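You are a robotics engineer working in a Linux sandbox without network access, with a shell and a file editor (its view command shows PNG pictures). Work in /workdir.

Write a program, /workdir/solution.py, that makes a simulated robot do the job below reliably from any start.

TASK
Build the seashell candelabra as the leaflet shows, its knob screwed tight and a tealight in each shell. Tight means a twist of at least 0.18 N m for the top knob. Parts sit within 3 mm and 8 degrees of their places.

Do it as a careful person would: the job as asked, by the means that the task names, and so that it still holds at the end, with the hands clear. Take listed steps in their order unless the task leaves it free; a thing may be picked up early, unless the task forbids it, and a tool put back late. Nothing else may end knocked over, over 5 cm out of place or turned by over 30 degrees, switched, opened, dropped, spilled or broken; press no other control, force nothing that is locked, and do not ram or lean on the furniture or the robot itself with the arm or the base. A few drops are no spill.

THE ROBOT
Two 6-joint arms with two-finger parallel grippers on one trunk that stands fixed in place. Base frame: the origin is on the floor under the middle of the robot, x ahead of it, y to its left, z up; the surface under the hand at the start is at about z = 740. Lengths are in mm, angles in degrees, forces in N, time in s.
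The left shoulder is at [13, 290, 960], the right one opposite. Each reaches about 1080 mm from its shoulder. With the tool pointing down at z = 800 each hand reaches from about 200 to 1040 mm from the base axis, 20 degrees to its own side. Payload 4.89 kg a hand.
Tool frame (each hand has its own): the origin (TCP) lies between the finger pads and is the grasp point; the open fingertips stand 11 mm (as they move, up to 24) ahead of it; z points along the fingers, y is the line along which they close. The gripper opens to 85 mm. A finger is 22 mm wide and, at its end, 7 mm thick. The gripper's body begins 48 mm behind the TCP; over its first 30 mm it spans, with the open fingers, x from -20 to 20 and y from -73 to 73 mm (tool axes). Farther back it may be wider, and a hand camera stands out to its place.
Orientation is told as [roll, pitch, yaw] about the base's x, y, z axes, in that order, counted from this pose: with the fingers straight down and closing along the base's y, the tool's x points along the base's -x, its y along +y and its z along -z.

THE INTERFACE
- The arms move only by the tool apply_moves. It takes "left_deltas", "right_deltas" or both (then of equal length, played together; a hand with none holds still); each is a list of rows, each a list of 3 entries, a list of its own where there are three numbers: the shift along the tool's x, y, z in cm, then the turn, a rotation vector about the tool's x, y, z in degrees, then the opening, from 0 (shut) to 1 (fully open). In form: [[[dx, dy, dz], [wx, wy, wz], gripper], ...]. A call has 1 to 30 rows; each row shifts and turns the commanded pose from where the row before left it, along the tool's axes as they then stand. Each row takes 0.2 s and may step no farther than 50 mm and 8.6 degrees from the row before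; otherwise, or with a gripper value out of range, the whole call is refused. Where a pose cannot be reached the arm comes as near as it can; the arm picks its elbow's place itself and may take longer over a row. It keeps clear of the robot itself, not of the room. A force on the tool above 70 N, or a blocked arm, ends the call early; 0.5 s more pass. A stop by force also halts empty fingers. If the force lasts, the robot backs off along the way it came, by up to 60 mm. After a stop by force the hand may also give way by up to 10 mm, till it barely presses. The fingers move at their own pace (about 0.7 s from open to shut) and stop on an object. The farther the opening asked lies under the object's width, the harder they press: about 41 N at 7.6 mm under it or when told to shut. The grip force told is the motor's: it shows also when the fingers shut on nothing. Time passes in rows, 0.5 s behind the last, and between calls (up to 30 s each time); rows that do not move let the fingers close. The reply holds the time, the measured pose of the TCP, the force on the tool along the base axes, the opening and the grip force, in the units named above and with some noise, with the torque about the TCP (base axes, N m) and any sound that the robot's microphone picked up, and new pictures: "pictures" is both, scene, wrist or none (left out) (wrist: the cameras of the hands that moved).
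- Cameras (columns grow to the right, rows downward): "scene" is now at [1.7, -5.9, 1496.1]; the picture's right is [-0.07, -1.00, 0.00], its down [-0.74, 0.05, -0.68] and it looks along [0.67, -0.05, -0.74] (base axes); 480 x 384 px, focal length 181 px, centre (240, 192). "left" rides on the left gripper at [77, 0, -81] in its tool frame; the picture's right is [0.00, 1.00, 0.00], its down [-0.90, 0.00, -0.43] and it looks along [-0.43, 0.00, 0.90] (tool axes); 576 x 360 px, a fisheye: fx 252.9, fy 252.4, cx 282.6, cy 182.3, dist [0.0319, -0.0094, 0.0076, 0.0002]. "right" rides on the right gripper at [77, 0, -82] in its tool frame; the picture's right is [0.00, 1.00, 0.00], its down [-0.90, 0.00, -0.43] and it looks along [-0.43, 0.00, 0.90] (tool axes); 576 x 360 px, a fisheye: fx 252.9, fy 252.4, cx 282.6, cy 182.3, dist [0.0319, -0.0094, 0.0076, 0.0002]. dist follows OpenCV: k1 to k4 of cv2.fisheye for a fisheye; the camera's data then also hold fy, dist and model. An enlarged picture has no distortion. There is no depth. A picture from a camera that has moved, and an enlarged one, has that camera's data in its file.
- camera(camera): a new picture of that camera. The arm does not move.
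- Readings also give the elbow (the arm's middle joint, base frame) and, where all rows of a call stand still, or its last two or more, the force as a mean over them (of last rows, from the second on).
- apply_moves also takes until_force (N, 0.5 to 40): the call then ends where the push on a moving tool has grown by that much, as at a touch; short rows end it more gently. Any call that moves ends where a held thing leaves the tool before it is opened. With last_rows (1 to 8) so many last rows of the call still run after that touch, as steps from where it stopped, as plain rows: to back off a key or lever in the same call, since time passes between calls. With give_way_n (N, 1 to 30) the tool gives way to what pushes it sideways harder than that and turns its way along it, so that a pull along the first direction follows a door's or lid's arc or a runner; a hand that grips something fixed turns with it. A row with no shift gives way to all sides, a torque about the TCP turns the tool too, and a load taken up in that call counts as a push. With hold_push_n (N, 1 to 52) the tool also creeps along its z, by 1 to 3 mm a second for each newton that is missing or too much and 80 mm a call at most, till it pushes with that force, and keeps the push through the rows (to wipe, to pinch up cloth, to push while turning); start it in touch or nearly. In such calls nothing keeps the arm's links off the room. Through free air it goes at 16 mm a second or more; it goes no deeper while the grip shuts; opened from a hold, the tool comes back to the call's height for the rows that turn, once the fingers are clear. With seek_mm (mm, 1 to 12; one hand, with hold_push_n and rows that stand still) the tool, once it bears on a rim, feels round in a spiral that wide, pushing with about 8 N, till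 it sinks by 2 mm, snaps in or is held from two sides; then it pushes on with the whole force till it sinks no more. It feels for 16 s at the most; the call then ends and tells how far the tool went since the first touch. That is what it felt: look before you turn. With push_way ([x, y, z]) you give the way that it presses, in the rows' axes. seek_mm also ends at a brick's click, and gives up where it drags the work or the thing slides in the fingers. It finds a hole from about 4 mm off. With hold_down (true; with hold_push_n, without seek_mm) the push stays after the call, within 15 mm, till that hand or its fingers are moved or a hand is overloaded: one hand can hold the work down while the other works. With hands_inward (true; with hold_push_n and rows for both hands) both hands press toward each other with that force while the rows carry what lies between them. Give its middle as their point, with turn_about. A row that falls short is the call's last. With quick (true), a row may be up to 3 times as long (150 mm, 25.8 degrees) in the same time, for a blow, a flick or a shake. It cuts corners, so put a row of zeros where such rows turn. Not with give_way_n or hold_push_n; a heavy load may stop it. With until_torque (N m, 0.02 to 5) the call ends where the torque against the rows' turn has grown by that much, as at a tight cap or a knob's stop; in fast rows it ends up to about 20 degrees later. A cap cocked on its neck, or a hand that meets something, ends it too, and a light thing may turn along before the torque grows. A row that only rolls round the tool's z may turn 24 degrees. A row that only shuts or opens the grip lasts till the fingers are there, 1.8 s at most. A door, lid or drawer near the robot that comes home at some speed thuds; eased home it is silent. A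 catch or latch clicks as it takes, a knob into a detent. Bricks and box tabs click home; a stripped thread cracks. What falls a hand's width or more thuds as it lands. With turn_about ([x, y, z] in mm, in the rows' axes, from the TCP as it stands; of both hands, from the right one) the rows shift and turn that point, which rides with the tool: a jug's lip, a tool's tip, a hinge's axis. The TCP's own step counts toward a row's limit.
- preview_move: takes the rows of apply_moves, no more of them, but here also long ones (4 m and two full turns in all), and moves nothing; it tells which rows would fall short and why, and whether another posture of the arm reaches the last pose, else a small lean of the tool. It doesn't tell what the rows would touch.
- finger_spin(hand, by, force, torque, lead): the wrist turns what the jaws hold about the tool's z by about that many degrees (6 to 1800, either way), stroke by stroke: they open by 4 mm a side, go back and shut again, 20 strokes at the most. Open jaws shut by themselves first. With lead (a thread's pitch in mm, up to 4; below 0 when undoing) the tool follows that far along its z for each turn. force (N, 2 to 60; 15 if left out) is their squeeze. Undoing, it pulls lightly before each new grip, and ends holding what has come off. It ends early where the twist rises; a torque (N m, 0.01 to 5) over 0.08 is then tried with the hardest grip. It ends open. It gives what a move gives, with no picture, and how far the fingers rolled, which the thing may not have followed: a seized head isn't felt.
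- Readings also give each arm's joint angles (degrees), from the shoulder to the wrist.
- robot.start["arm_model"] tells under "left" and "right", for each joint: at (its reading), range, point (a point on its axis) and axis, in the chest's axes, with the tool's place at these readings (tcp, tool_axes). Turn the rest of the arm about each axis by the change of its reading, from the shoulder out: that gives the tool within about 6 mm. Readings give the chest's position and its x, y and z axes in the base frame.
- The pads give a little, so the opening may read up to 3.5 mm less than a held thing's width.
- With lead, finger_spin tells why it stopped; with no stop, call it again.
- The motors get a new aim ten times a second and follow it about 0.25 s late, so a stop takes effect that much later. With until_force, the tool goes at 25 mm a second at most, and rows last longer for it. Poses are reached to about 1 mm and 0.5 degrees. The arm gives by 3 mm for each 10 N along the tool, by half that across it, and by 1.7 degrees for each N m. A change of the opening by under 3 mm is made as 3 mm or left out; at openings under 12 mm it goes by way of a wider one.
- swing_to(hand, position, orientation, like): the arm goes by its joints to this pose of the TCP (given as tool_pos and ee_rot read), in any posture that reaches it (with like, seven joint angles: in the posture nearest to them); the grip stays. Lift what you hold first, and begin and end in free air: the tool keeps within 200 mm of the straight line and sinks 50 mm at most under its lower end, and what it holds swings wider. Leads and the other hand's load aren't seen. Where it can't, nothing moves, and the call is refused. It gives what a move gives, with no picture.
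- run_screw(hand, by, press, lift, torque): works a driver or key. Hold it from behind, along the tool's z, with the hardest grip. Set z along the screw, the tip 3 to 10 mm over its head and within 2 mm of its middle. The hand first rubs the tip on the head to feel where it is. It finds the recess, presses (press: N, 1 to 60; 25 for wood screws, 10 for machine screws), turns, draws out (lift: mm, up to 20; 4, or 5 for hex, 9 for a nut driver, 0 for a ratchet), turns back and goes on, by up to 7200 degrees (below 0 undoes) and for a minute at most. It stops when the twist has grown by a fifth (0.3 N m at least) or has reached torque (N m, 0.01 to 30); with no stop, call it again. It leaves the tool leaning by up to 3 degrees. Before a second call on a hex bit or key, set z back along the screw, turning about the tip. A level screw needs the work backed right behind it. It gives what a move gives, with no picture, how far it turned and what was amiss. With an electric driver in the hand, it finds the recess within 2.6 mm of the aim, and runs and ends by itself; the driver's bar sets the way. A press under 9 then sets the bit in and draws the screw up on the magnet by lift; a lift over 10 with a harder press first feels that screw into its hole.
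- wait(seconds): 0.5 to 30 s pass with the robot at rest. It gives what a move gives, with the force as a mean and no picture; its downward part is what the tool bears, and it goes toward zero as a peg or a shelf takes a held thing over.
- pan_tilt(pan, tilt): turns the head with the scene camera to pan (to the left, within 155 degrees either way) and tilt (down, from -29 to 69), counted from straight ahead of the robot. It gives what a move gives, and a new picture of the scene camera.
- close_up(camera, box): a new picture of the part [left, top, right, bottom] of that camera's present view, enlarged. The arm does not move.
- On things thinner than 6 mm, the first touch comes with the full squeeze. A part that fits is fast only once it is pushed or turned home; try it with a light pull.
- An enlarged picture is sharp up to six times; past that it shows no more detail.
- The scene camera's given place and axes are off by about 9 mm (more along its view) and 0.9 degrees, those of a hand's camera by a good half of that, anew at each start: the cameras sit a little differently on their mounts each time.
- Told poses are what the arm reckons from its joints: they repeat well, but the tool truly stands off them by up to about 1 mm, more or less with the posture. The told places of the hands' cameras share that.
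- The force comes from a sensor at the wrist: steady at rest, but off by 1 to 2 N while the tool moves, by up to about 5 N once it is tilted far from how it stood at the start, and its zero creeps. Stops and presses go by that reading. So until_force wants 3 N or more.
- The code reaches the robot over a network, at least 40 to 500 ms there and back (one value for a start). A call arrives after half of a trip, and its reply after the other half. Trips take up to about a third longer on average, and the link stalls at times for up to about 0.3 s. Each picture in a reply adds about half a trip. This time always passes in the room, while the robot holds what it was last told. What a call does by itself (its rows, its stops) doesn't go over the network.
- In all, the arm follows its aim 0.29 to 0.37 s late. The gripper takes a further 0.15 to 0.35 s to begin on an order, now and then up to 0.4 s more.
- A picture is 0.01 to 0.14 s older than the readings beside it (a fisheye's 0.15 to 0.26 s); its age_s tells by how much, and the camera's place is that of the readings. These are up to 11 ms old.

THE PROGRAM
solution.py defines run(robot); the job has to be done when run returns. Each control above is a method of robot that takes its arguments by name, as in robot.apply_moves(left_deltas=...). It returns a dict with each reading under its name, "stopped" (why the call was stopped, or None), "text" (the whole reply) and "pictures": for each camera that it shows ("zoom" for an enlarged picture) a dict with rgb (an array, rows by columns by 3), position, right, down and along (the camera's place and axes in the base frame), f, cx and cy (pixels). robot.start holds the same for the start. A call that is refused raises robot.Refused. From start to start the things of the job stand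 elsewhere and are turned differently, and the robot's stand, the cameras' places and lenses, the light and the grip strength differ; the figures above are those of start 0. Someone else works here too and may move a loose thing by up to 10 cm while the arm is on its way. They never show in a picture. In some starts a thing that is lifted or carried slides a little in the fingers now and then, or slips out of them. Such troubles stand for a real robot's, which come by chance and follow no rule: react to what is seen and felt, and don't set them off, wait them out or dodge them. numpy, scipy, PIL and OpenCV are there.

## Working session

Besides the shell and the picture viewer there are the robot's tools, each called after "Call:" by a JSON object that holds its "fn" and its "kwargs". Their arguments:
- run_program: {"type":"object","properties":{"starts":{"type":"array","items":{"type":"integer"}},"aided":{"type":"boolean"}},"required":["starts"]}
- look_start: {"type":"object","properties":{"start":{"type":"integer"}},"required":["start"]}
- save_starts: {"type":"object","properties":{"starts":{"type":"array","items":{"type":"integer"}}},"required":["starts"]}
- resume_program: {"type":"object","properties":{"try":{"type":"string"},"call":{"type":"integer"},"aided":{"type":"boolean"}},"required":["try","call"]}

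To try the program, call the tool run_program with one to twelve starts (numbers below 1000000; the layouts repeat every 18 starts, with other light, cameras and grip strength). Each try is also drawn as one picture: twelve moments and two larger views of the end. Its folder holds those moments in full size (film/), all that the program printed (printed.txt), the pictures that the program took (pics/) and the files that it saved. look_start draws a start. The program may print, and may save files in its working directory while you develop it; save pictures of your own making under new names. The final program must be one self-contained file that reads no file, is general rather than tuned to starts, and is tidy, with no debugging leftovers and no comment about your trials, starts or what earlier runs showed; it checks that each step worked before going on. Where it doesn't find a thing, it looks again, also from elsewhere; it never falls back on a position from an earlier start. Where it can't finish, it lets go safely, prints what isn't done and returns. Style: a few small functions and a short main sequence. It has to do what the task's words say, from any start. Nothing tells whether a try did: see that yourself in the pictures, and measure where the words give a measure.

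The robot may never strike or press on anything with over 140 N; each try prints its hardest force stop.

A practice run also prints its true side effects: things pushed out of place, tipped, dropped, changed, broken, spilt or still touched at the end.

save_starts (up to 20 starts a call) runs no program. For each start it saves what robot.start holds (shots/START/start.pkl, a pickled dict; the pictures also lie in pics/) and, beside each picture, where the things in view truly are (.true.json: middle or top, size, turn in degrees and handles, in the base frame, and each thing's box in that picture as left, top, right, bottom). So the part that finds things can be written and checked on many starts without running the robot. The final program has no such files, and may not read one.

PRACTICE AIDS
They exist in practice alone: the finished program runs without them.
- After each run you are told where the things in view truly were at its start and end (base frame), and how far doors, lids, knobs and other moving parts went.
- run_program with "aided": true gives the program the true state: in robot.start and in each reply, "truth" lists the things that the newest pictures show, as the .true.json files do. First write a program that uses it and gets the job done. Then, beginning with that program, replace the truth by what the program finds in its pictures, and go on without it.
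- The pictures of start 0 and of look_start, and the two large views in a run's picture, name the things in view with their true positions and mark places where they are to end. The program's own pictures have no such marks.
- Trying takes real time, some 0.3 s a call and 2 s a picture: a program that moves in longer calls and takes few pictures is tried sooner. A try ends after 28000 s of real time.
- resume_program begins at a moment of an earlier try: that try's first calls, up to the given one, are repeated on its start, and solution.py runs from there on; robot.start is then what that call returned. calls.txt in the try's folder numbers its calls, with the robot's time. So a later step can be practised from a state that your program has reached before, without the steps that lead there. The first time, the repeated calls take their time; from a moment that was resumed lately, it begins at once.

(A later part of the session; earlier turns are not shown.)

Call:
{"fn": "run_program", "kwargs": {"starts": [1,2,3,4], "aided": true}}

```text
start 1: the program ran to its end; ended at 895 s after 321 calls; force stops 0; side effects: none; picture: runs/017_start1/film.png
truly, at the start (base frame, mm): candelabra base middle [678.0, -26.0, 826.0], turned -177.0 degrees; spacer bead middle [736.0, 147.0, 750.0], turned -111.0 degrees; driftwood arm middle [417.0, 314.0, 751.0], turned 8.0 degrees; shell dish middle [460.0, -233.0, 750.0], turned -78.0 degrees; tealight middle [754.0, -375.0, 748.0], turned 78.0 degrees; spacer bead middle [528.0, 341.0, 750.0], turned -11.0 degrees; driftwood arm middle [584.0, 225.0, 751.0], turned 174.0 degrees; shell dish middle [862.0, -301.0, 750.0], turned -24.0 degrees; tealight middle [603.0, -440.0, 748.0], turned -90.0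 degrees; spacer bead middle [514.0, 143.0, 750.0], turned 158.0 degrees; driftwood arm middle [759.0, 348.0, 751.0], turned 110.0 degrees; shell dish middle [589.0, -287.0, 750.0], turned -48.0 degrees; tealight middle [728.0, -178.0, 748.0], turned -99.0 degrees; spacer bead middle [713.0, 448.0, 750.0], turned 21.0 degrees; driftwood arm middle [928.0, 336.0, 751.0], turned 41.0 degrees; shell dish middle [509.0, -51.0, 750.0], turned 163.0 degrees
truly, at the end (base frame, mm): candelabra base middle [678.0, -26.0, 826.0], turned -177.0 degrees; spacer bead middle [678.0, -26.0, 842.0], turned -18.0 degrees; driftwood arm middle [720.0, -24.0, 863.0], turned 3.0 degrees; shell dish middle [591.0, -30.0, 807.0], turned -177.0 degrees; tealight middle [595.0, -30.0, 818.0], turned 85.0 degrees; spacer bead middle [678.0, -27.0, 877.0], turned -9.0 degrees; driftwood arm middle [636.0, -28.0, 793.0], turned -177.0 degrees; shell dish middle [682.0, -113.0, 842.0], turned -87.0 degrees; tealight middle [683.0, -111.0, 853.0], turned -12.0 degrees; spacer bead middle [678.0, -26.0, 772.0], turned 162.0 degrees; driftwood arm middle [680.0, -68.0, 828.0], turned -87.0 degrees; shell dish middle [765.0, -21.0, 877.0], turned 3.0 degrees; tealight middle [761.0, -22.0, 888.0], turned -172.0 degrees; spacer bead middle [678.0, -26.0, 807.0], turned 22.0 degrees; driftwood arm middle [676.0, 16.0, 898.0], turned 92.0 degrees; shell dish middle [673.0, 60.0, 912.0], turned 93.0 degrees
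 0.1 -1.2 -0.5] pitch -0.6 | err [-0.2  0.7  0.1] yaw 0 tilt 1
[ 760|1358]   locate arm 0.73 d [ 0.2 -0.9  0. ] 0.0 | err [-0.4  0.2  0. ] yaw 1 tilt 0
[ 766|1372]   ease side [ 0.7 -0.3] 1.6[1,-1,1]!
[ 770|1379]   locate white shell 0.76 d [ 0.  -0.9  0. ] -0.1 | err [0.2 0.5 0. ] yaw -0 tilt 0
[ 770|1380] step 13 tealight at [ 755.  -373.4] right (0, 0) tilt 0 cost 0.0 
[ 778|1389]   locate tealight 0.88 d [-1.2 -1.4  0. ] 0.0 | err [-0.2  0.2  0. ] yaw -78 tilt 0
[ 788|1400]   took, opening 37.2
[ 792|1406]   load 0.65>0.68  d [0.  0.  0.4] pitch -2.9 | err [0.3 0.7 0.4] yaw -78 tilt 1
[ 792|1406]   locate purple shell 0.69 d [0.9 0.2 0. ] 4.0 | err [-0.1  0.3  0. ] yaw 4 tilt 0
[ 799|1418]   ease side [-0.1 -0.1] 0.6[-1,0,2]!
[ 803|1425]   locate tealight 0.78 d [ 1.1 -0.1  0. ] 0.0 | err [-0.2  0.5  0. ] yaw 102 tilt 0
[ 803|1426] step 14 tealight at [ 604.8 -439. ] right (0, 315) tilt 20 cost 1.3 
[ 807|1430]   locate tealight 0.73 d [-2.  -0.8  0. ] -0.0 | err [-0.1  0.1  0. ] yaw 90 tilt 0
[ 818|1440]   took, opening 37.6
[ 821|1445]   load 0.57>0.64  d [ 2.3  1.5 -0.6] pitch -3.1 | err [-0.2  0.3 -0.3] yaw 90 tilt 0
[ 821|1445]   locate orange shell 0.79 d [-0.5  1.   0. ] 0.1 | err [0.4 0.2 0. ] yaw 0 tilt 0
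[ 828|1457]   ease side [0.5 0. ] 0.4[0,-1,1]!
[ 832|1465]   locate tealight 0.80 d [ 0.7 -0.2  0. ] 0.0 | err [0.  0.7 0. ] yaw -75 tilt 0
[ 832|1466] step 15 tealight at [ 727.4 -176. ] right (0, 90) tilt 20 cost 1.6 
[ 837|1472]   locate tealight 0.81 d [ 0.5 -1.4  0. ] 0.0 | err [-0.1  0.6  0. ] yaw 99 tilt 0
[ 847|1483]   took, opening 37.2
[ 851|1490]   load 0.55>0.58  d [0.7 0.2 0.9] pitch -3.2 | err [-0.6  0.9  0.2] yaw 100 tilt 0
[ 851|1490]   locate pink shell 0.83 d [-1.  -0.9  0. ] 0.4 | err [-0.6 -0.4  0. ] yaw 1 tilt 0
[ 858|1503]   ease side [-0.1 -0.2] 0.0!
[ 862|1512]   locate tealight 0.73 d [-0.3 -0.6  0. ] -0.0 | err [ 0.3 -0.1  0. ] yaw 176 tilt 0
[ 862|1513] step 16 tealight at [ 746.4 -508.8] right (0, 300) tilt 40 cost 2.4 
[ 866|1518]   locate tealight 0.69 d [-2.2 -0.5  0. ] 0.0 | err [  61.2 -398.3 -105. ] yaw 12 tilt 0
[ 876|1529]   took, opening 37.6
[ 880|1536]   load 0.57>0.63  d [ 0.8 -0.2 -0.2] pitch 2.8 | err [-88.1  80.7 102.4] yaw -140 tilt 0
[ 880|1536]   locate white shell 0.71 d [-0.7 -0.7  0. ] -0.3 | err [-0.5  0.7  0. ] yaw -0 tilt 0
[ 887|1549]   ease side [-0.1  0. ] 0.2[0,0,1]!
[ 891|1557]   locate tealight 0.79 d [0.  0.6 0. ] -0.0 | err [-88.4  80.5  35. ] yaw -95 tilt 0
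[ 895|1560] END built 17

start 2: the program ran to its end; ended at 856 s after 318 calls; force stops 0; side effects: none; picture: runs/017_start2/film.png
truly, at the start (base frame, mm): candelabra base middle [553.0, -87.0, 826.0], turned -96.0 degrees; spacer bead middle [590.0, 208.0, 750.0], turned 94.0 degrees; driftwood arm middle [465.0, 92.0, 751.0], turned 53.0 degrees; shell dish middle [637.0, -400.0, 750.0], turned 136.0 degrees; tealight middle [881.0, -480.0, 748.0], turned 44.0 degrees; spacer bead middle [836.0, 115.0, 750.0], turned -128.0 degrees; driftwood arm middle [600.0, 85.0, 751.0], turned -84.0 degrees; shell dish middle [730.0, -76.0, 750.0], turned -141.0 degrees; tealight middle [469.0, -483.0, 748.0], turned 151.0 degrees; spacer bead middle [425.0, 227.0, 750.0], turned 13.0 degrees; driftwood arm middle [710.0, 145.0, 751.0], turned 90.0 degrees; shell dish middle [766.0, -399.0, 750.0], turned -148.0 degrees; tealight middle [671.0, -186.0, 748.0], turned -96.0 degrees; spacer bead middle [635.0, 365.0, 750.0], turned -27.0 degrees; driftwood arm middle [936.0, 228.0, 751.0], turned -51.0 degrees; shell dish middle [747.0, -189.0, 750.0], turned 180.0 degrees
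truly, at the end (base frame, mm): candelabra base middle [553.0, -87.0, 826.0], turned -96.0 degrees; spacer bead middle [552.0, -88.0, 877.0], turned 132.0 degrees; driftwood arm middle [594.0, -91.0, 863.0], turned -5.0 degrees; shell dish middle [466.0, -79.0, 807.0], turned 174.0 degrees; tealight middle [636.0, -95.0, 888.0], turned 39.0 degrees; spacer bead middle [553.0, -88.0, 807.0], turned -118.0 degrees; driftwood arm middle [549.0, -129.0, 828.0], turned -96.0 degrees; shell dish middle [545.0, -174.0, 842.0], turned -96.0 degrees; tealight middle [543.0, -173.0, 853.0], turned -170.0 degrees; spacer bead middle [553.0, -87.0, 772.0], turned 7.0 degrees; driftwood arm middle [511.0, -83.0, 793.0], turned 174.0 degrees; shell dish middle [640.0, -95.0, 877.0], turned -6.0 degrees; tealight middle [561.0, -3.0, 923.0], turned -178.0 degrees; spacer bead middle [553.0, -87.0, 842.0], turned 41.0 degrees; driftwood arm middle [557.0, -46.0, 898.0], turned 84.0 degrees; shell dish middle [562.0, -1.0, 912.0], turned 84.0 degrees
 -1.  -0.3] pitch -0.7 | err [-0.5 -0.1 -0.1] yaw 0 tilt 0
[ 723|1308]   locate arm 0.68 d [-0.3  0.1  0. ] -0.0 | err [0.  1.2 0. ] yaw 0 tilt 0
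[ 733|1334]   ease side [-0.1 -1. ] 5.0! 4.7[0,-1,2] -0.2!
[ 736|1341]   locate white shell 0.73 d [-0.6 -0.8  0. ] 0.1 | err [-0.9  0.4  0. ] yaw 0 tilt 0
[ 736|1342] step 13 tealight at [ 669.8 -496.7] right (0, 0) tilt 0 cost 0.0 
[ 742|1348]   locate tealight 0.83 d [-0.5 -1.6  0. ] 0.0 | err [200.2 -15.4   0. ] yaw -151 tilt 0
[ 751|1358]   took, opening 37.7
[ 755|1365]   load 0.60>0.65  d [ 2.9 -0.3  0.3] pitch -9.0 | err [-205.   105.8  139.3] yaw 91 tilt 0
[ 755|1365]   locate purple shell 0.79 d [0.9 0.2 0. ] -0.3 | err [-0.3  0.1  0. ] yaw -0 tilt 0
[ 761|1375]   ease side [0.  0.1] 0.3!
[ 765|1381]   locate tealight 0.88 d [0.3 0.1 0. ] 0.0 | err [-202.2  106.9   70. ] yaw -90 tilt 0
[ 765|1382] step 14 tealight at [ 469.8 -481.7] right (0, 0) tilt 0 cost 0.0 
[ 770|1387]   locate tealight 0.54 d [ 1.7 -0.7  0. ] 0.0 | err [2.4 0.6 0. ] yaw -151 tilt 0
[ 779|1398]   took, opening 37.7
[ 782|1402]   load 0.64>0.83 SLID d [ 2.8  2.2 -1.9] pitch -15.0 | err [ 3.7  3.9 -1.7] yaw -151 tilt 0
[ 782|1402]   locate orange shell 0.68 d [-0.2  1.2  0. ] 1.1 | err [ 0.2 -0.1  0. ] yaw 0 tilt 0
[ 789|1417]   ease side [0.2 0. ] -2.4[-1,-1,4]!
[ 793|1423]   locate tealight 0.91 d [-1.2 -1.5  0. ] -0.0 | err [0.3 0.2 0. ] yaw 75 tilt 0
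[ 793|1424] step 15 tealight at [ 879.6 -477.3] right (0, 0) tilt 0 cost 0.0 
[ 797|1428]   locate tealight 0.90 d [ 1.8 -2.4  0. ] 0.0 | err [0.3 0.2 0. ] yaw -44 tilt 0
[ 807|1438]   took, opening 37.7
[ 810|1443]   load 0.66>0.76 SLID d [ 2.2 -0.2  0.7] pitch -9.0 | err [ 2.1 -0.4  0.4] yaw -43 tilt 1
[ 810|1443]   locate pink shell 0.76 d [-0.8  0.2  0. ] 1.5 | err [-0.7  0.3  0. ] yaw 2 tilt 0
[ 817|1456]   ease side [ 0.  -0.6] 0.4!
[ 821|1463]   locate tealight 0.85 d [-0.8  0.3  0. ] 0.0 | err [-0.3  0.8  0. ] yaw -43 tilt 0
[ 821|1464] step 16 tealight at [ 670.7 -185.7] left (0, 105) tilt 0 cost 1.1 
[ 829|1472]   locate tealight 0.79 d [ 0.8 -0.8  0. ] 0.0 | err [ 0.6 -0.6  0. ] yaw 96 tilt 0
[ 839|1483]   took, opening 37.7
[ 842|1490]   load 0.59>0.68  d [ 1.5  0.7 -0.3] pitch -6.0 | err [0.5 0.4 0.1] yaw 96 tilt 0
[ 842|1490]   locate white shell 0.79 d [-0.1 -0.7  0. ] -0.4 | err [-0.4  0.6  0. ] yaw -0 tilt 0
[ 849|1502]   ease side [0.1 0.1] 0.1!
[ 853|1508]   locate tealight 0.78 d [ 0.  -0.5  0. ] -0.0 | err [ 0.3 -0.7  0. ] yaw -98 tilt 0
[ 856|1511] END built 17

start 3: the program ran to its end; ended at 1287 s after 470 calls; force stops 0; side effects: none; picture: runs/017_start3/film.png
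truly, at the start (base frame, mm): candelabra base middle [860.0, 11.0, 826.0], turned -17.0 degrees; spacer bead middle [752.0, 170.0, 750.0], turned -77.0 degrees; driftwood arm middle [779.0, 274.0, 751.0], turned 120.0 degrees; shell dish middle [874.0, -320.0, 750.0], turned 16.0 degrees; tealight middle [600.0, -115.0, 748.0], turned 122.0 degrees; spacer bead middle [653.0, 360.0, 750.0], turned 51.0 degrees; driftwood arm middle [672.0, 247.0, 751.0], turned 118.0 degrees; shell dish middle [701.0, 37.0, 750.0], turned 86.0 degrees; tealight middle [888.0, -181.0, 748.0], turned 41.0 degrees; spacer bead middle [1070.0, 232.0, 750.0], turned 28.0 degrees; driftwood arm middle [925.0, 450.0, 751.0], turned 89.0 degrees; shell dish middle [962.0, -391.0, 750.0], turned 10.0 degrees; tealight middle [671.0, -174.0, 748.0], turned 17.0 degrees; spacer bead middle [758.0, 393.0, 750.0], turned -49.0 degrees; driftwood arm middle [904.0, 300.0, 751.0], turned 76.0 degrees; shell dish middle [860.0, -415.0, 750.0], turned 38.0 degrees
truly, at the end (base frame, mm): candelabra base middle [824.0, 33.0, 826.0], turned -17.0 degrees; spacer bead middle [825.0, 33.0, 807.0], turned -94.0 degrees; driftwood arm middle [784.0, 45.0, 793.0], turned 163.0 degrees; shell dish middle [741.0, 59.0, 807.0], turned 164.0 degrees; tealight middle [600.0, -115.0, 748.0], turned 122.0 degrees; spacer bead middle [824.0, 33.0, 842.0], turned 108.0 degrees; driftwood arm middle [812.0, -7.0, 828.0], turned -107.0 degrees; shell dish middle [799.0, -50.0, 842.0], turned -107.0 degrees; tealight middle [888.0, -181.0, 748.0], turned 41.0 degrees; spacer bead middle [823.0, 33.0, 877.0], turned 39.0 degrees; driftwood arm middle [836.0, 73.0, 898.0], turned 73.0 degrees; shell dish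 middle [907.0, 7.0, 877.0], turned -17.0 degrees; tealight middle [671.0, -174.0, 748.0], turned 17.0 degrees; spacer bead middle [823.0, 33.0, 772.0], turned -67.0 degrees; driftwood arm middle [864.0, 20.0, 863.0], turned -17.0 degrees; shell dish middle [580.0, -239.0, 750.0], turned 179.0 degrees
t (0, 180) tilt 0 cost 0.0 
[1190|1955]   locate white shell 0.60 d [-1.5  0.5  0. ] 145.5 | err [ 3.2 -0.8  0. ] yaw 145 tilt 0
white shell: it looks different each time; trying again
[1196|1967]   base 0.68 d [1.9 2. ] -0.0 | err [-0.8  0.1  0. ] yaw -0 tilt 0
[1196|1978] survey: missing []
[1196|1979] step 12 white shell at [ 581.3 -237.5] left (0, 180) tilt 0 cost 0.0 
[1215|1989]   locate white shell 0.58 d [-0.5 -0.7  0. ] 143.8 | err [ 3.  -0.9  0. ] yaw 145 tilt 0
[1215|1989] step 12 white shell at [ 580.8 -238.2] left (0, 0) tilt 0 cost 0.2 
[1219|1994]   locate white shell 0.55 d [0.8 0.4 0. ] -47.7 | err [ 1.9 -1.6  0. ] yaw 97 tilt 0
[1219|1995] step 12 white shell at [ 581.6 -237.9] left (0, 0) tilt 0 cost 0.6 
[1224|2000]   locate white shell 0.66 d [ 0.8 -0.9  0. ] -97.7 | err [-0.4  0.3  0. ] yaw -1 tilt 0
[1224|2000] step 12 white shell at [ 582.4 -238.8] left (0, 180) tilt 0 cost 0.0 
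[1229|2006]   locate white shell 0.59 d [-1.4  0.3  0. ] 145.6 | err [ 3.2 -1.1  0. ] yaw 145 tilt 0
[1229|2007] step 12 white shell at [ 580.9 -238.5] left (0, 0) tilt 0 cost 0.2 
[1234|2012]   locate white shell 0.55 d [0.8 0.6 0. ] -48.6 | err [ 2.  -1.7  0. ] yaw 96 tilt 0
white shell: it looks different each time; trying again
[1240|2024]   base 0.68 d [1.9 2. ] -0.0 | err [-0.8  0.1  0. ] yaw -0 tilt 0
[1240|2036] survey: missing []
[1240|2036] step 12 white shell at [ 581.3 -237.5] left (0, 180) tilt 0 cost 0.1 
[1258|2048]   locate white shell 0.73 d [ 1.  -1.7  0. ] 8.5 | err [-0.5 -0.1  0. ] yaw -0 tilt 0
[1258|2048] step 12 white shell at [ 582.3 -239.2] left (0, 180) tilt 0 cost 0.0 
[1262|2053]   locate white shell 0.54 d [-1.1  0.6  0. ] 161.2 | err [ 3.8 -0.6  0. ] yaw 161 tilt 0
[1262|2054] step 12 white shell at [ 581.2 -238.6] left (0, 0) tilt 0 cost 0.1 
[1266|2059]   locate white shell 0.69 d [ 1.4 -0.3  0. ] -161.1 | err [-0.2  0.1  0. ] yaw -0 tilt 0
[1266|2059] step 12 white shell at [ 582.6 -238.9] left (0, 180) tilt 0 cost 0.0 
[1270|2064]   locate white shell 0.59 d [-1.6  0.6  0. ] 144.4 | err [ 3.2 -1.   0. ] yaw 144 tilt 0
[1270|2065] step 12 white shell at [ 581.  -238.3] left (0, 0) tilt 0 cost 0.2 
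[1274|2070]   locate white shell 0.55 d [0.6 0.5 0. ] -47.3 | err [ 1.9 -1.6  0. ] yaw 97 tilt 0
white shell: it looks different each time; trying again
[1280|2083]   base 0.68 d [1.9 2. ] -0.0 | err [-0.8  0.1  0. ] yaw -0 tilt 0
[1280|2094] survey: missing []
Not done: the white shell could not be fitted.
[1280|2094] END built 12

start 4: the program ran to its end; ended at 898 s after 344 calls; force stops 0; side effects: none; picture: runs/017_start4/film.png
truly, at the start (base frame, mm): candelabra base middle [616.0, -110.0, 826.0], turned -90.0 degrees; spacer bead middle [405.0, 199.0, 750.0], turned 142.0 degrees; driftwood arm middle [398.0, -99.0, 751.0], turned -128.0 degrees; shell dish middle [708.0, -236.0, 750.0], turned -106.0 degrees; tealight middle [765.0, -450.0, 748.0], turned -126.0 degrees; spacer bead middle [496.0, 333.0, 750.0], turned 52.0 degrees; driftwood arm middle [582.0, 61.0, 751.0], turned 71.0 degrees; shell dish middle [524.0, -399.0, 750.0], turned -154.0 degrees; tealight middle [559.0, -299.0, 748.0], turned 97.0 degrees; spacer bead middle [712.0, 7.0, 750.0], turned -172.0 degrees; driftwood arm middle [837.0, 186.0, 751.0], turned 148.0 degrees; shell dish middle [645.0, -383.0, 750.0], turned 18.0 degrees; tealight middle [724.0, -335.0, 748.0], turned 88.0 degrees; spacer bead middle [451.0, 138.0, 750.0], turned -15.0 degrees; driftwood arm middle [778.0, 327.0, 751.0], turned 17.0 degrees; shell dish middle [601.0, -507.0, 750.0], turned 42.0 degrees
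truly, at the end (base frame, mm): candelabra base middle [616.0, -110.0, 826.0], turned -90.0 degrees; spacer bead middle [616.0, -110.0, 807.0], turned 141.0 degrees; driftwood arm middle [616.0, -152.0, 828.0], turned -90.0 degrees; shell dish middle [529.0, -109.0, 807.0], turned 180.0 degrees; tealight middle [533.0, -110.0, 818.0], turned -126.0 degrees; spacer bead middle [616.0, -111.0, 772.0], turned 51.0 degrees; driftwood arm middle [616.0, -68.0, 898.0], turned 89.0 degrees; shell dish middle [616.0, -197.0, 842.0], turned -89.0 degrees; tealight middle [616.0, -195.0, 853.0], turned 143.0 degrees; spacer bead middle [616.0, -110.0, 877.0], turned 158.0 degrees; driftwood arm middle [574.0, -110.0, 793.0], turned 180.0 degrees; shell dish middle [703.0, -111.0, 877.0], turned 0.0 degrees; tealight middle [699.0, -111.0, 888.0], turned 87.0 degrees; spacer bead middle [616.0, -110.0, 842.0], turned 60.0 degrees; driftwood arm middle [658.0, -110.0, 863.0], turned 0.0 degrees; shell dish middle [616.0, -23.0, 912.0], turned 90.0 degrees
pitch -0.2 | err [-1.3  0.4 -0.2] yaw -0 tilt 0
[ 758|1405]   locate arm 0.73 d [-1.7 -0.7  0. ] 0.0 | err [-0.9  0.6  0. ] yaw 1 tilt 0
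[ 769|1433]   ease side [-0.1 -0.2] 4.0! 3.5[-1,-3,1] 3.2 -0.5!
[ 773|1439]   locate white shell 0.83 d [ 0.4 -0.6  0. ] 0.0 | err [-0.5  0.2  0. ] yaw 0 tilt 0
[ 773|1440] step 13 tealight at [ 762.2 -450.2] right (0, 0) tilt 0 cost 0.0 
[ 778|1445]   locate tealight 0.87 d [1.7 1.7 0. ] 0.0 | err [-1.1  1.5  0. ] yaw 126 tilt 0
[ 788|1454]   took, opening 37.2
[ 792|1460]   load 0.59>0.67  d [ 2.3 -0.  -5.3] pitch 0.0 | err [-1.   0.2 -0.1] yaw 126 tilt 0
[ 792|1460]   locate purple shell 0.69 d [2.1 0.6 0. ] -0.4 | err [-0.5 -0.2  0. ] yaw -0 tilt 0
[ 798|1473]   ease side [-0.4 -0.1] 0.3!
[ 802|1480]   locate tealight 0.83 d [ 0.2 -0.3  0. ] 0.0 | err [-1.5  0.4  0. ] yaw -54 tilt 0
[ 802|1481] step 14 tealight at [ 555.8 -298.2] left (0, 0) tilt 0 cost 0.0 
[ 811|1489]   locate tealight 0.82 d [3.5 0.2 0. ] -0.0 | err [0.3 1.  0. ] yaw -97 tilt 0
[ 821|1500]   took, opening 37.7
[ 823|1505]   load 0.50>0.68 SLID d [0.8 0.8 1.4] pitch -6.0 | err [1.2 1.4 1.7] yaw -97 tilt 0
[ 823|1505]   locate orange shell 0.75 d [1.8 1.3 0. ] -0.0 | err [0.4 1.1 0. ] yaw -1 tilt 0
[ 832|1530]   ease side [-0.2 -0.4] 2.3! 2.0[0,0,2] 1.9[0,0,2]!
[ 836|1536]   locate tealight 0.83 d [ 0.8 -0.   0. ] -0.0 | err [1.2 0.8 0. ] yaw 127 tilt 0
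[ 836|1537] step 15 tealight at [ 722.  -334.6] right (0, 0) tilt 0 cost 0.0 
[ 844|1545]   locate tealight 0.88 d [1. 1. 0.] 0.0 | err [-1.   1.4  0. ] yaw -88 tilt 0
[ 854|1556]   took, opening 37.7
[ 856|1560]   load 0.62>0.73 SLID d [ 1.5 -0.   0.1] pitch -6.0 | err [0.5 0.3 0.2] yaw -87 tilt 0
[ 856|1560]   locate pink shell 0.69 d [-1.7 -1.1  0. ] -0.5 | err [-2.   0.1  0. ] yaw -0 tilt 0
[ 863|1575]   ease side [-0.1 -0.1] 0.4!
[ 867|1583]   locate tealight 0.82 d [-0.3  0.4  0. ] 0.0 | err [-1.2  0.5  0. ] yaw -87 tilt 0
[ 867|1583] step 16 tealight at [ 652.4 -599.8] right (0, 315) tilt 30 cost 1.8 
[ 871|1588]   locate tealight 0.70 d [2.3 2.  0. ] -0.0 | err [  38.7 -402.8 -105. ] yaw -143 tilt 0
[ 880|1598]   took, opening 37.7
[ 884|1605]   load 0.57>0.63  d [-3.  -0.   2.3] pitch -0.2 | err [-84.3  86.1 103.3] yaw -42 tilt 0
[ 884|1605]   locate white shell 0.79 d [-0.7 -0.5  0. ] -1.1 | err [-1.6  0.4  0. ] yaw -1 tilt 0
[ 891|1617]   ease side [-0.2  0.6] 0.2[0,0,1]!
[ 895|1624]   locate tealight 0.73 d [0.4 0.5 0. ] -0.0 | err [-84.2  86.1  35. ] yaw 2 tilt 0
[ 898|1627] END built 17
```

```bash
cd /workdir; for k in 1 2 3 4; do echo == $k; grep -v "locate\|  base\|took\|ease side\|step \|  load" runs/017_start$k/printed.txt | cut -c1-220; grep SLID runs/017_start$k/printed.txt; done
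```

```text
== 1
[  21|  26] mount [-5.8 -1.1 -9.9] | err [-0.5  0.1  0. ] yaw -0 tilt 0
[  37|  42] mount [-2.  -3.6 -6.8] | err [-0.3  0.6  0. ] yaw -0 tilt 0
[  41| 108] survey: missing []
[ 492| 877]    ! finger_spin None 1080.0
[ 555|1027]    ! finger_spin None 900.0
[ 590|1102]    ! finger_spin the twist at the wrist rose to the torque asked for 203.0
spin the twist at the wrist rose to the torque asked for 162.900473178791
purple shell: there is no free way for the arm; trying again
[ 598|1125] survey: missing []
[ 895|1560] END built 17
== 2
[  21|  26] mount [-2.6  3.4  1.5] | err [ 0.  -0.6  0. ] yaw 0 tilt 0
[  36|  42] mount [ 2.6  1.9 -2.5] | err [-0.8 -0.1  0. ] yaw 0 tilt 0
[  40| 108] survey: missing []
[ 498| 909]    ! finger_spin None 1080.0
[ 562|1054]    ! finger_spin None 900.0
[ 598|1125]    ! finger_spin the twist at the wrist rose to the torque asked for 227.0
spin the twist at the wrist rose to the torque asked for 162.5006187279697
[ 856|1511] END built 17
[ 782|1402]   load 0.64>0.83 SLID d [ 2.8  2.2 -1.9] pitch -15.0 | err [ 3.7  3.9 -1.7] yaw -151 tilt 0
[ 810|1443]   load 0.66>0.76 SLID d [ 2.2 -0.2  0.7] pitch -9.0 | err [ 2.1 -0.4  0.4] yaw -43 tilt 1
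== 3
[  24|  28] mount [ 3.2  1.8 -0.6] | err [-0.2 -0.3  0. ] yaw -0 tilt 0
[  42|  45] mount [ 5.7 -0.6  1.2] | err [0.1 0.3 0. ] yaw -0 tilt 0
[  47| 110] survey: missing []
[ 384| 566]    ! apply_moves stopped in row 6 (left hand): the held thing left the tool; the commanded pose is now the measured one 
arm: the left hand was stopped on its way up: stopped in row 6 (left hand): the held thing left the tool; the commanded pose is now the measured one; trying again
[ 388| 596] survey: missing []
knob: the left hand did not arrive: out of reach; trying again
[ 584| 870] survey: missing []
[ 689|1163]    ! finger_spin None 1070.0
[ 753|1336]    ! finger_spin None 900.0
[ 788|1419]    ! finger_spin the twist at the wrist rose to the torque asked for 202.0
spin the twist at the wrist rose to the torque asked for 162.42416743446802
[1023|1741]    ! apply_moves stopped in row 5 (right hand): the held thing left the tool; the commanded pose is now the measured one 
white shell: the right hand was stopped on its way up: stopped in row 5 (right hand): the held thing left the tool; the commanded pose is now the measured one; trying again
[1027|1761] survey: missing []
white shell: it looks different each time; trying again
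[1112|1866] survey: missing []
white shell: it looks different each time; trying again
[1154|1920] survey: missing []
white shell: it looks different each time; trying again
[1196|1978] survey: missing []
white shell: it looks different each time; trying again
[1240|2036] survey: missing []
white shell: it looks different each time; trying again
[1280|2094] survey: missing []
Not done: the white shell could not be fitted.
[1280|2094] END built 12
[ 546| 808]   load 0.65>0.75 SLID d [0.1 0.  3.5] pitch -12.0 
== 4
[  21|  26] mount [-1.2 -6.3 -6. ] | err [0.7 0.8 0. ] yaw 0 tilt 0
[  36|  41] mount [-2.5  0.7  1.9] | err [-1.   0.2  0. ] yaw -0 tilt 0
[  40| 103] survey: missing []
[ 516| 943]    ! finger_spin None 900.0
[ 584|1117]    ! finger_spin None 900.0
[ 635|1217]    ! finger_spin the twist at the wrist rose to the torque asked for 381.0
spin the twist at the wrist rose to the torque asked for 162.79847332021893
[ 898|1627] END built 17
[  88| 149]   load 0.61>0.76 SLID d [-1.3 -0.  -0.7] pitch 6.0 | err [-2.2  0.3 -0.1] yaw -52 tilt 0
[ 191| 290]   load 0.63>0.75 SLID d [ 0.6  0.  -1.1] pitch 6.0 | err [ 0.   0.3 -1.3] yaw -142 tilt 0
[ 436| 663]   load 0.58>0.70 SLID d [2.  0.  1.7] pitch -9.0 
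[ 823|1505]   load 0.50>0.68 SLID d [0.8 0.8 1.4] pitch -6.0 | err [1.2 1.4 1.7] yaw -97 tilt 0
[ 856|1560]   load 0.62>0.73 SLID d [ 1.5 -0.   0.1] pitch -6.0 | err [0.5 0.3 0.2] yaw -87 tilt 0
```

```bash
cd /workdir && ls && wc -l src/*
```

```text
__pycache__
build.py
dev.py
devlog.py
ed.py
meas.py
mont.py
phys.py
pics
runs
shots
solution.py
src
start0
t4.py
t5.py
t_cal.py
t_cal2.py
t_cal3.py
t_lib.py
tmp
  177 src/a_geom.py
  126 src/b_models.py
  160 src/c_view.py
  158 src/d_plan.py
   72 src/e_hand.py
  116 src/f_find.py
  155 src/g_bench.py
  282 src/h_job.py
 1246 total
```

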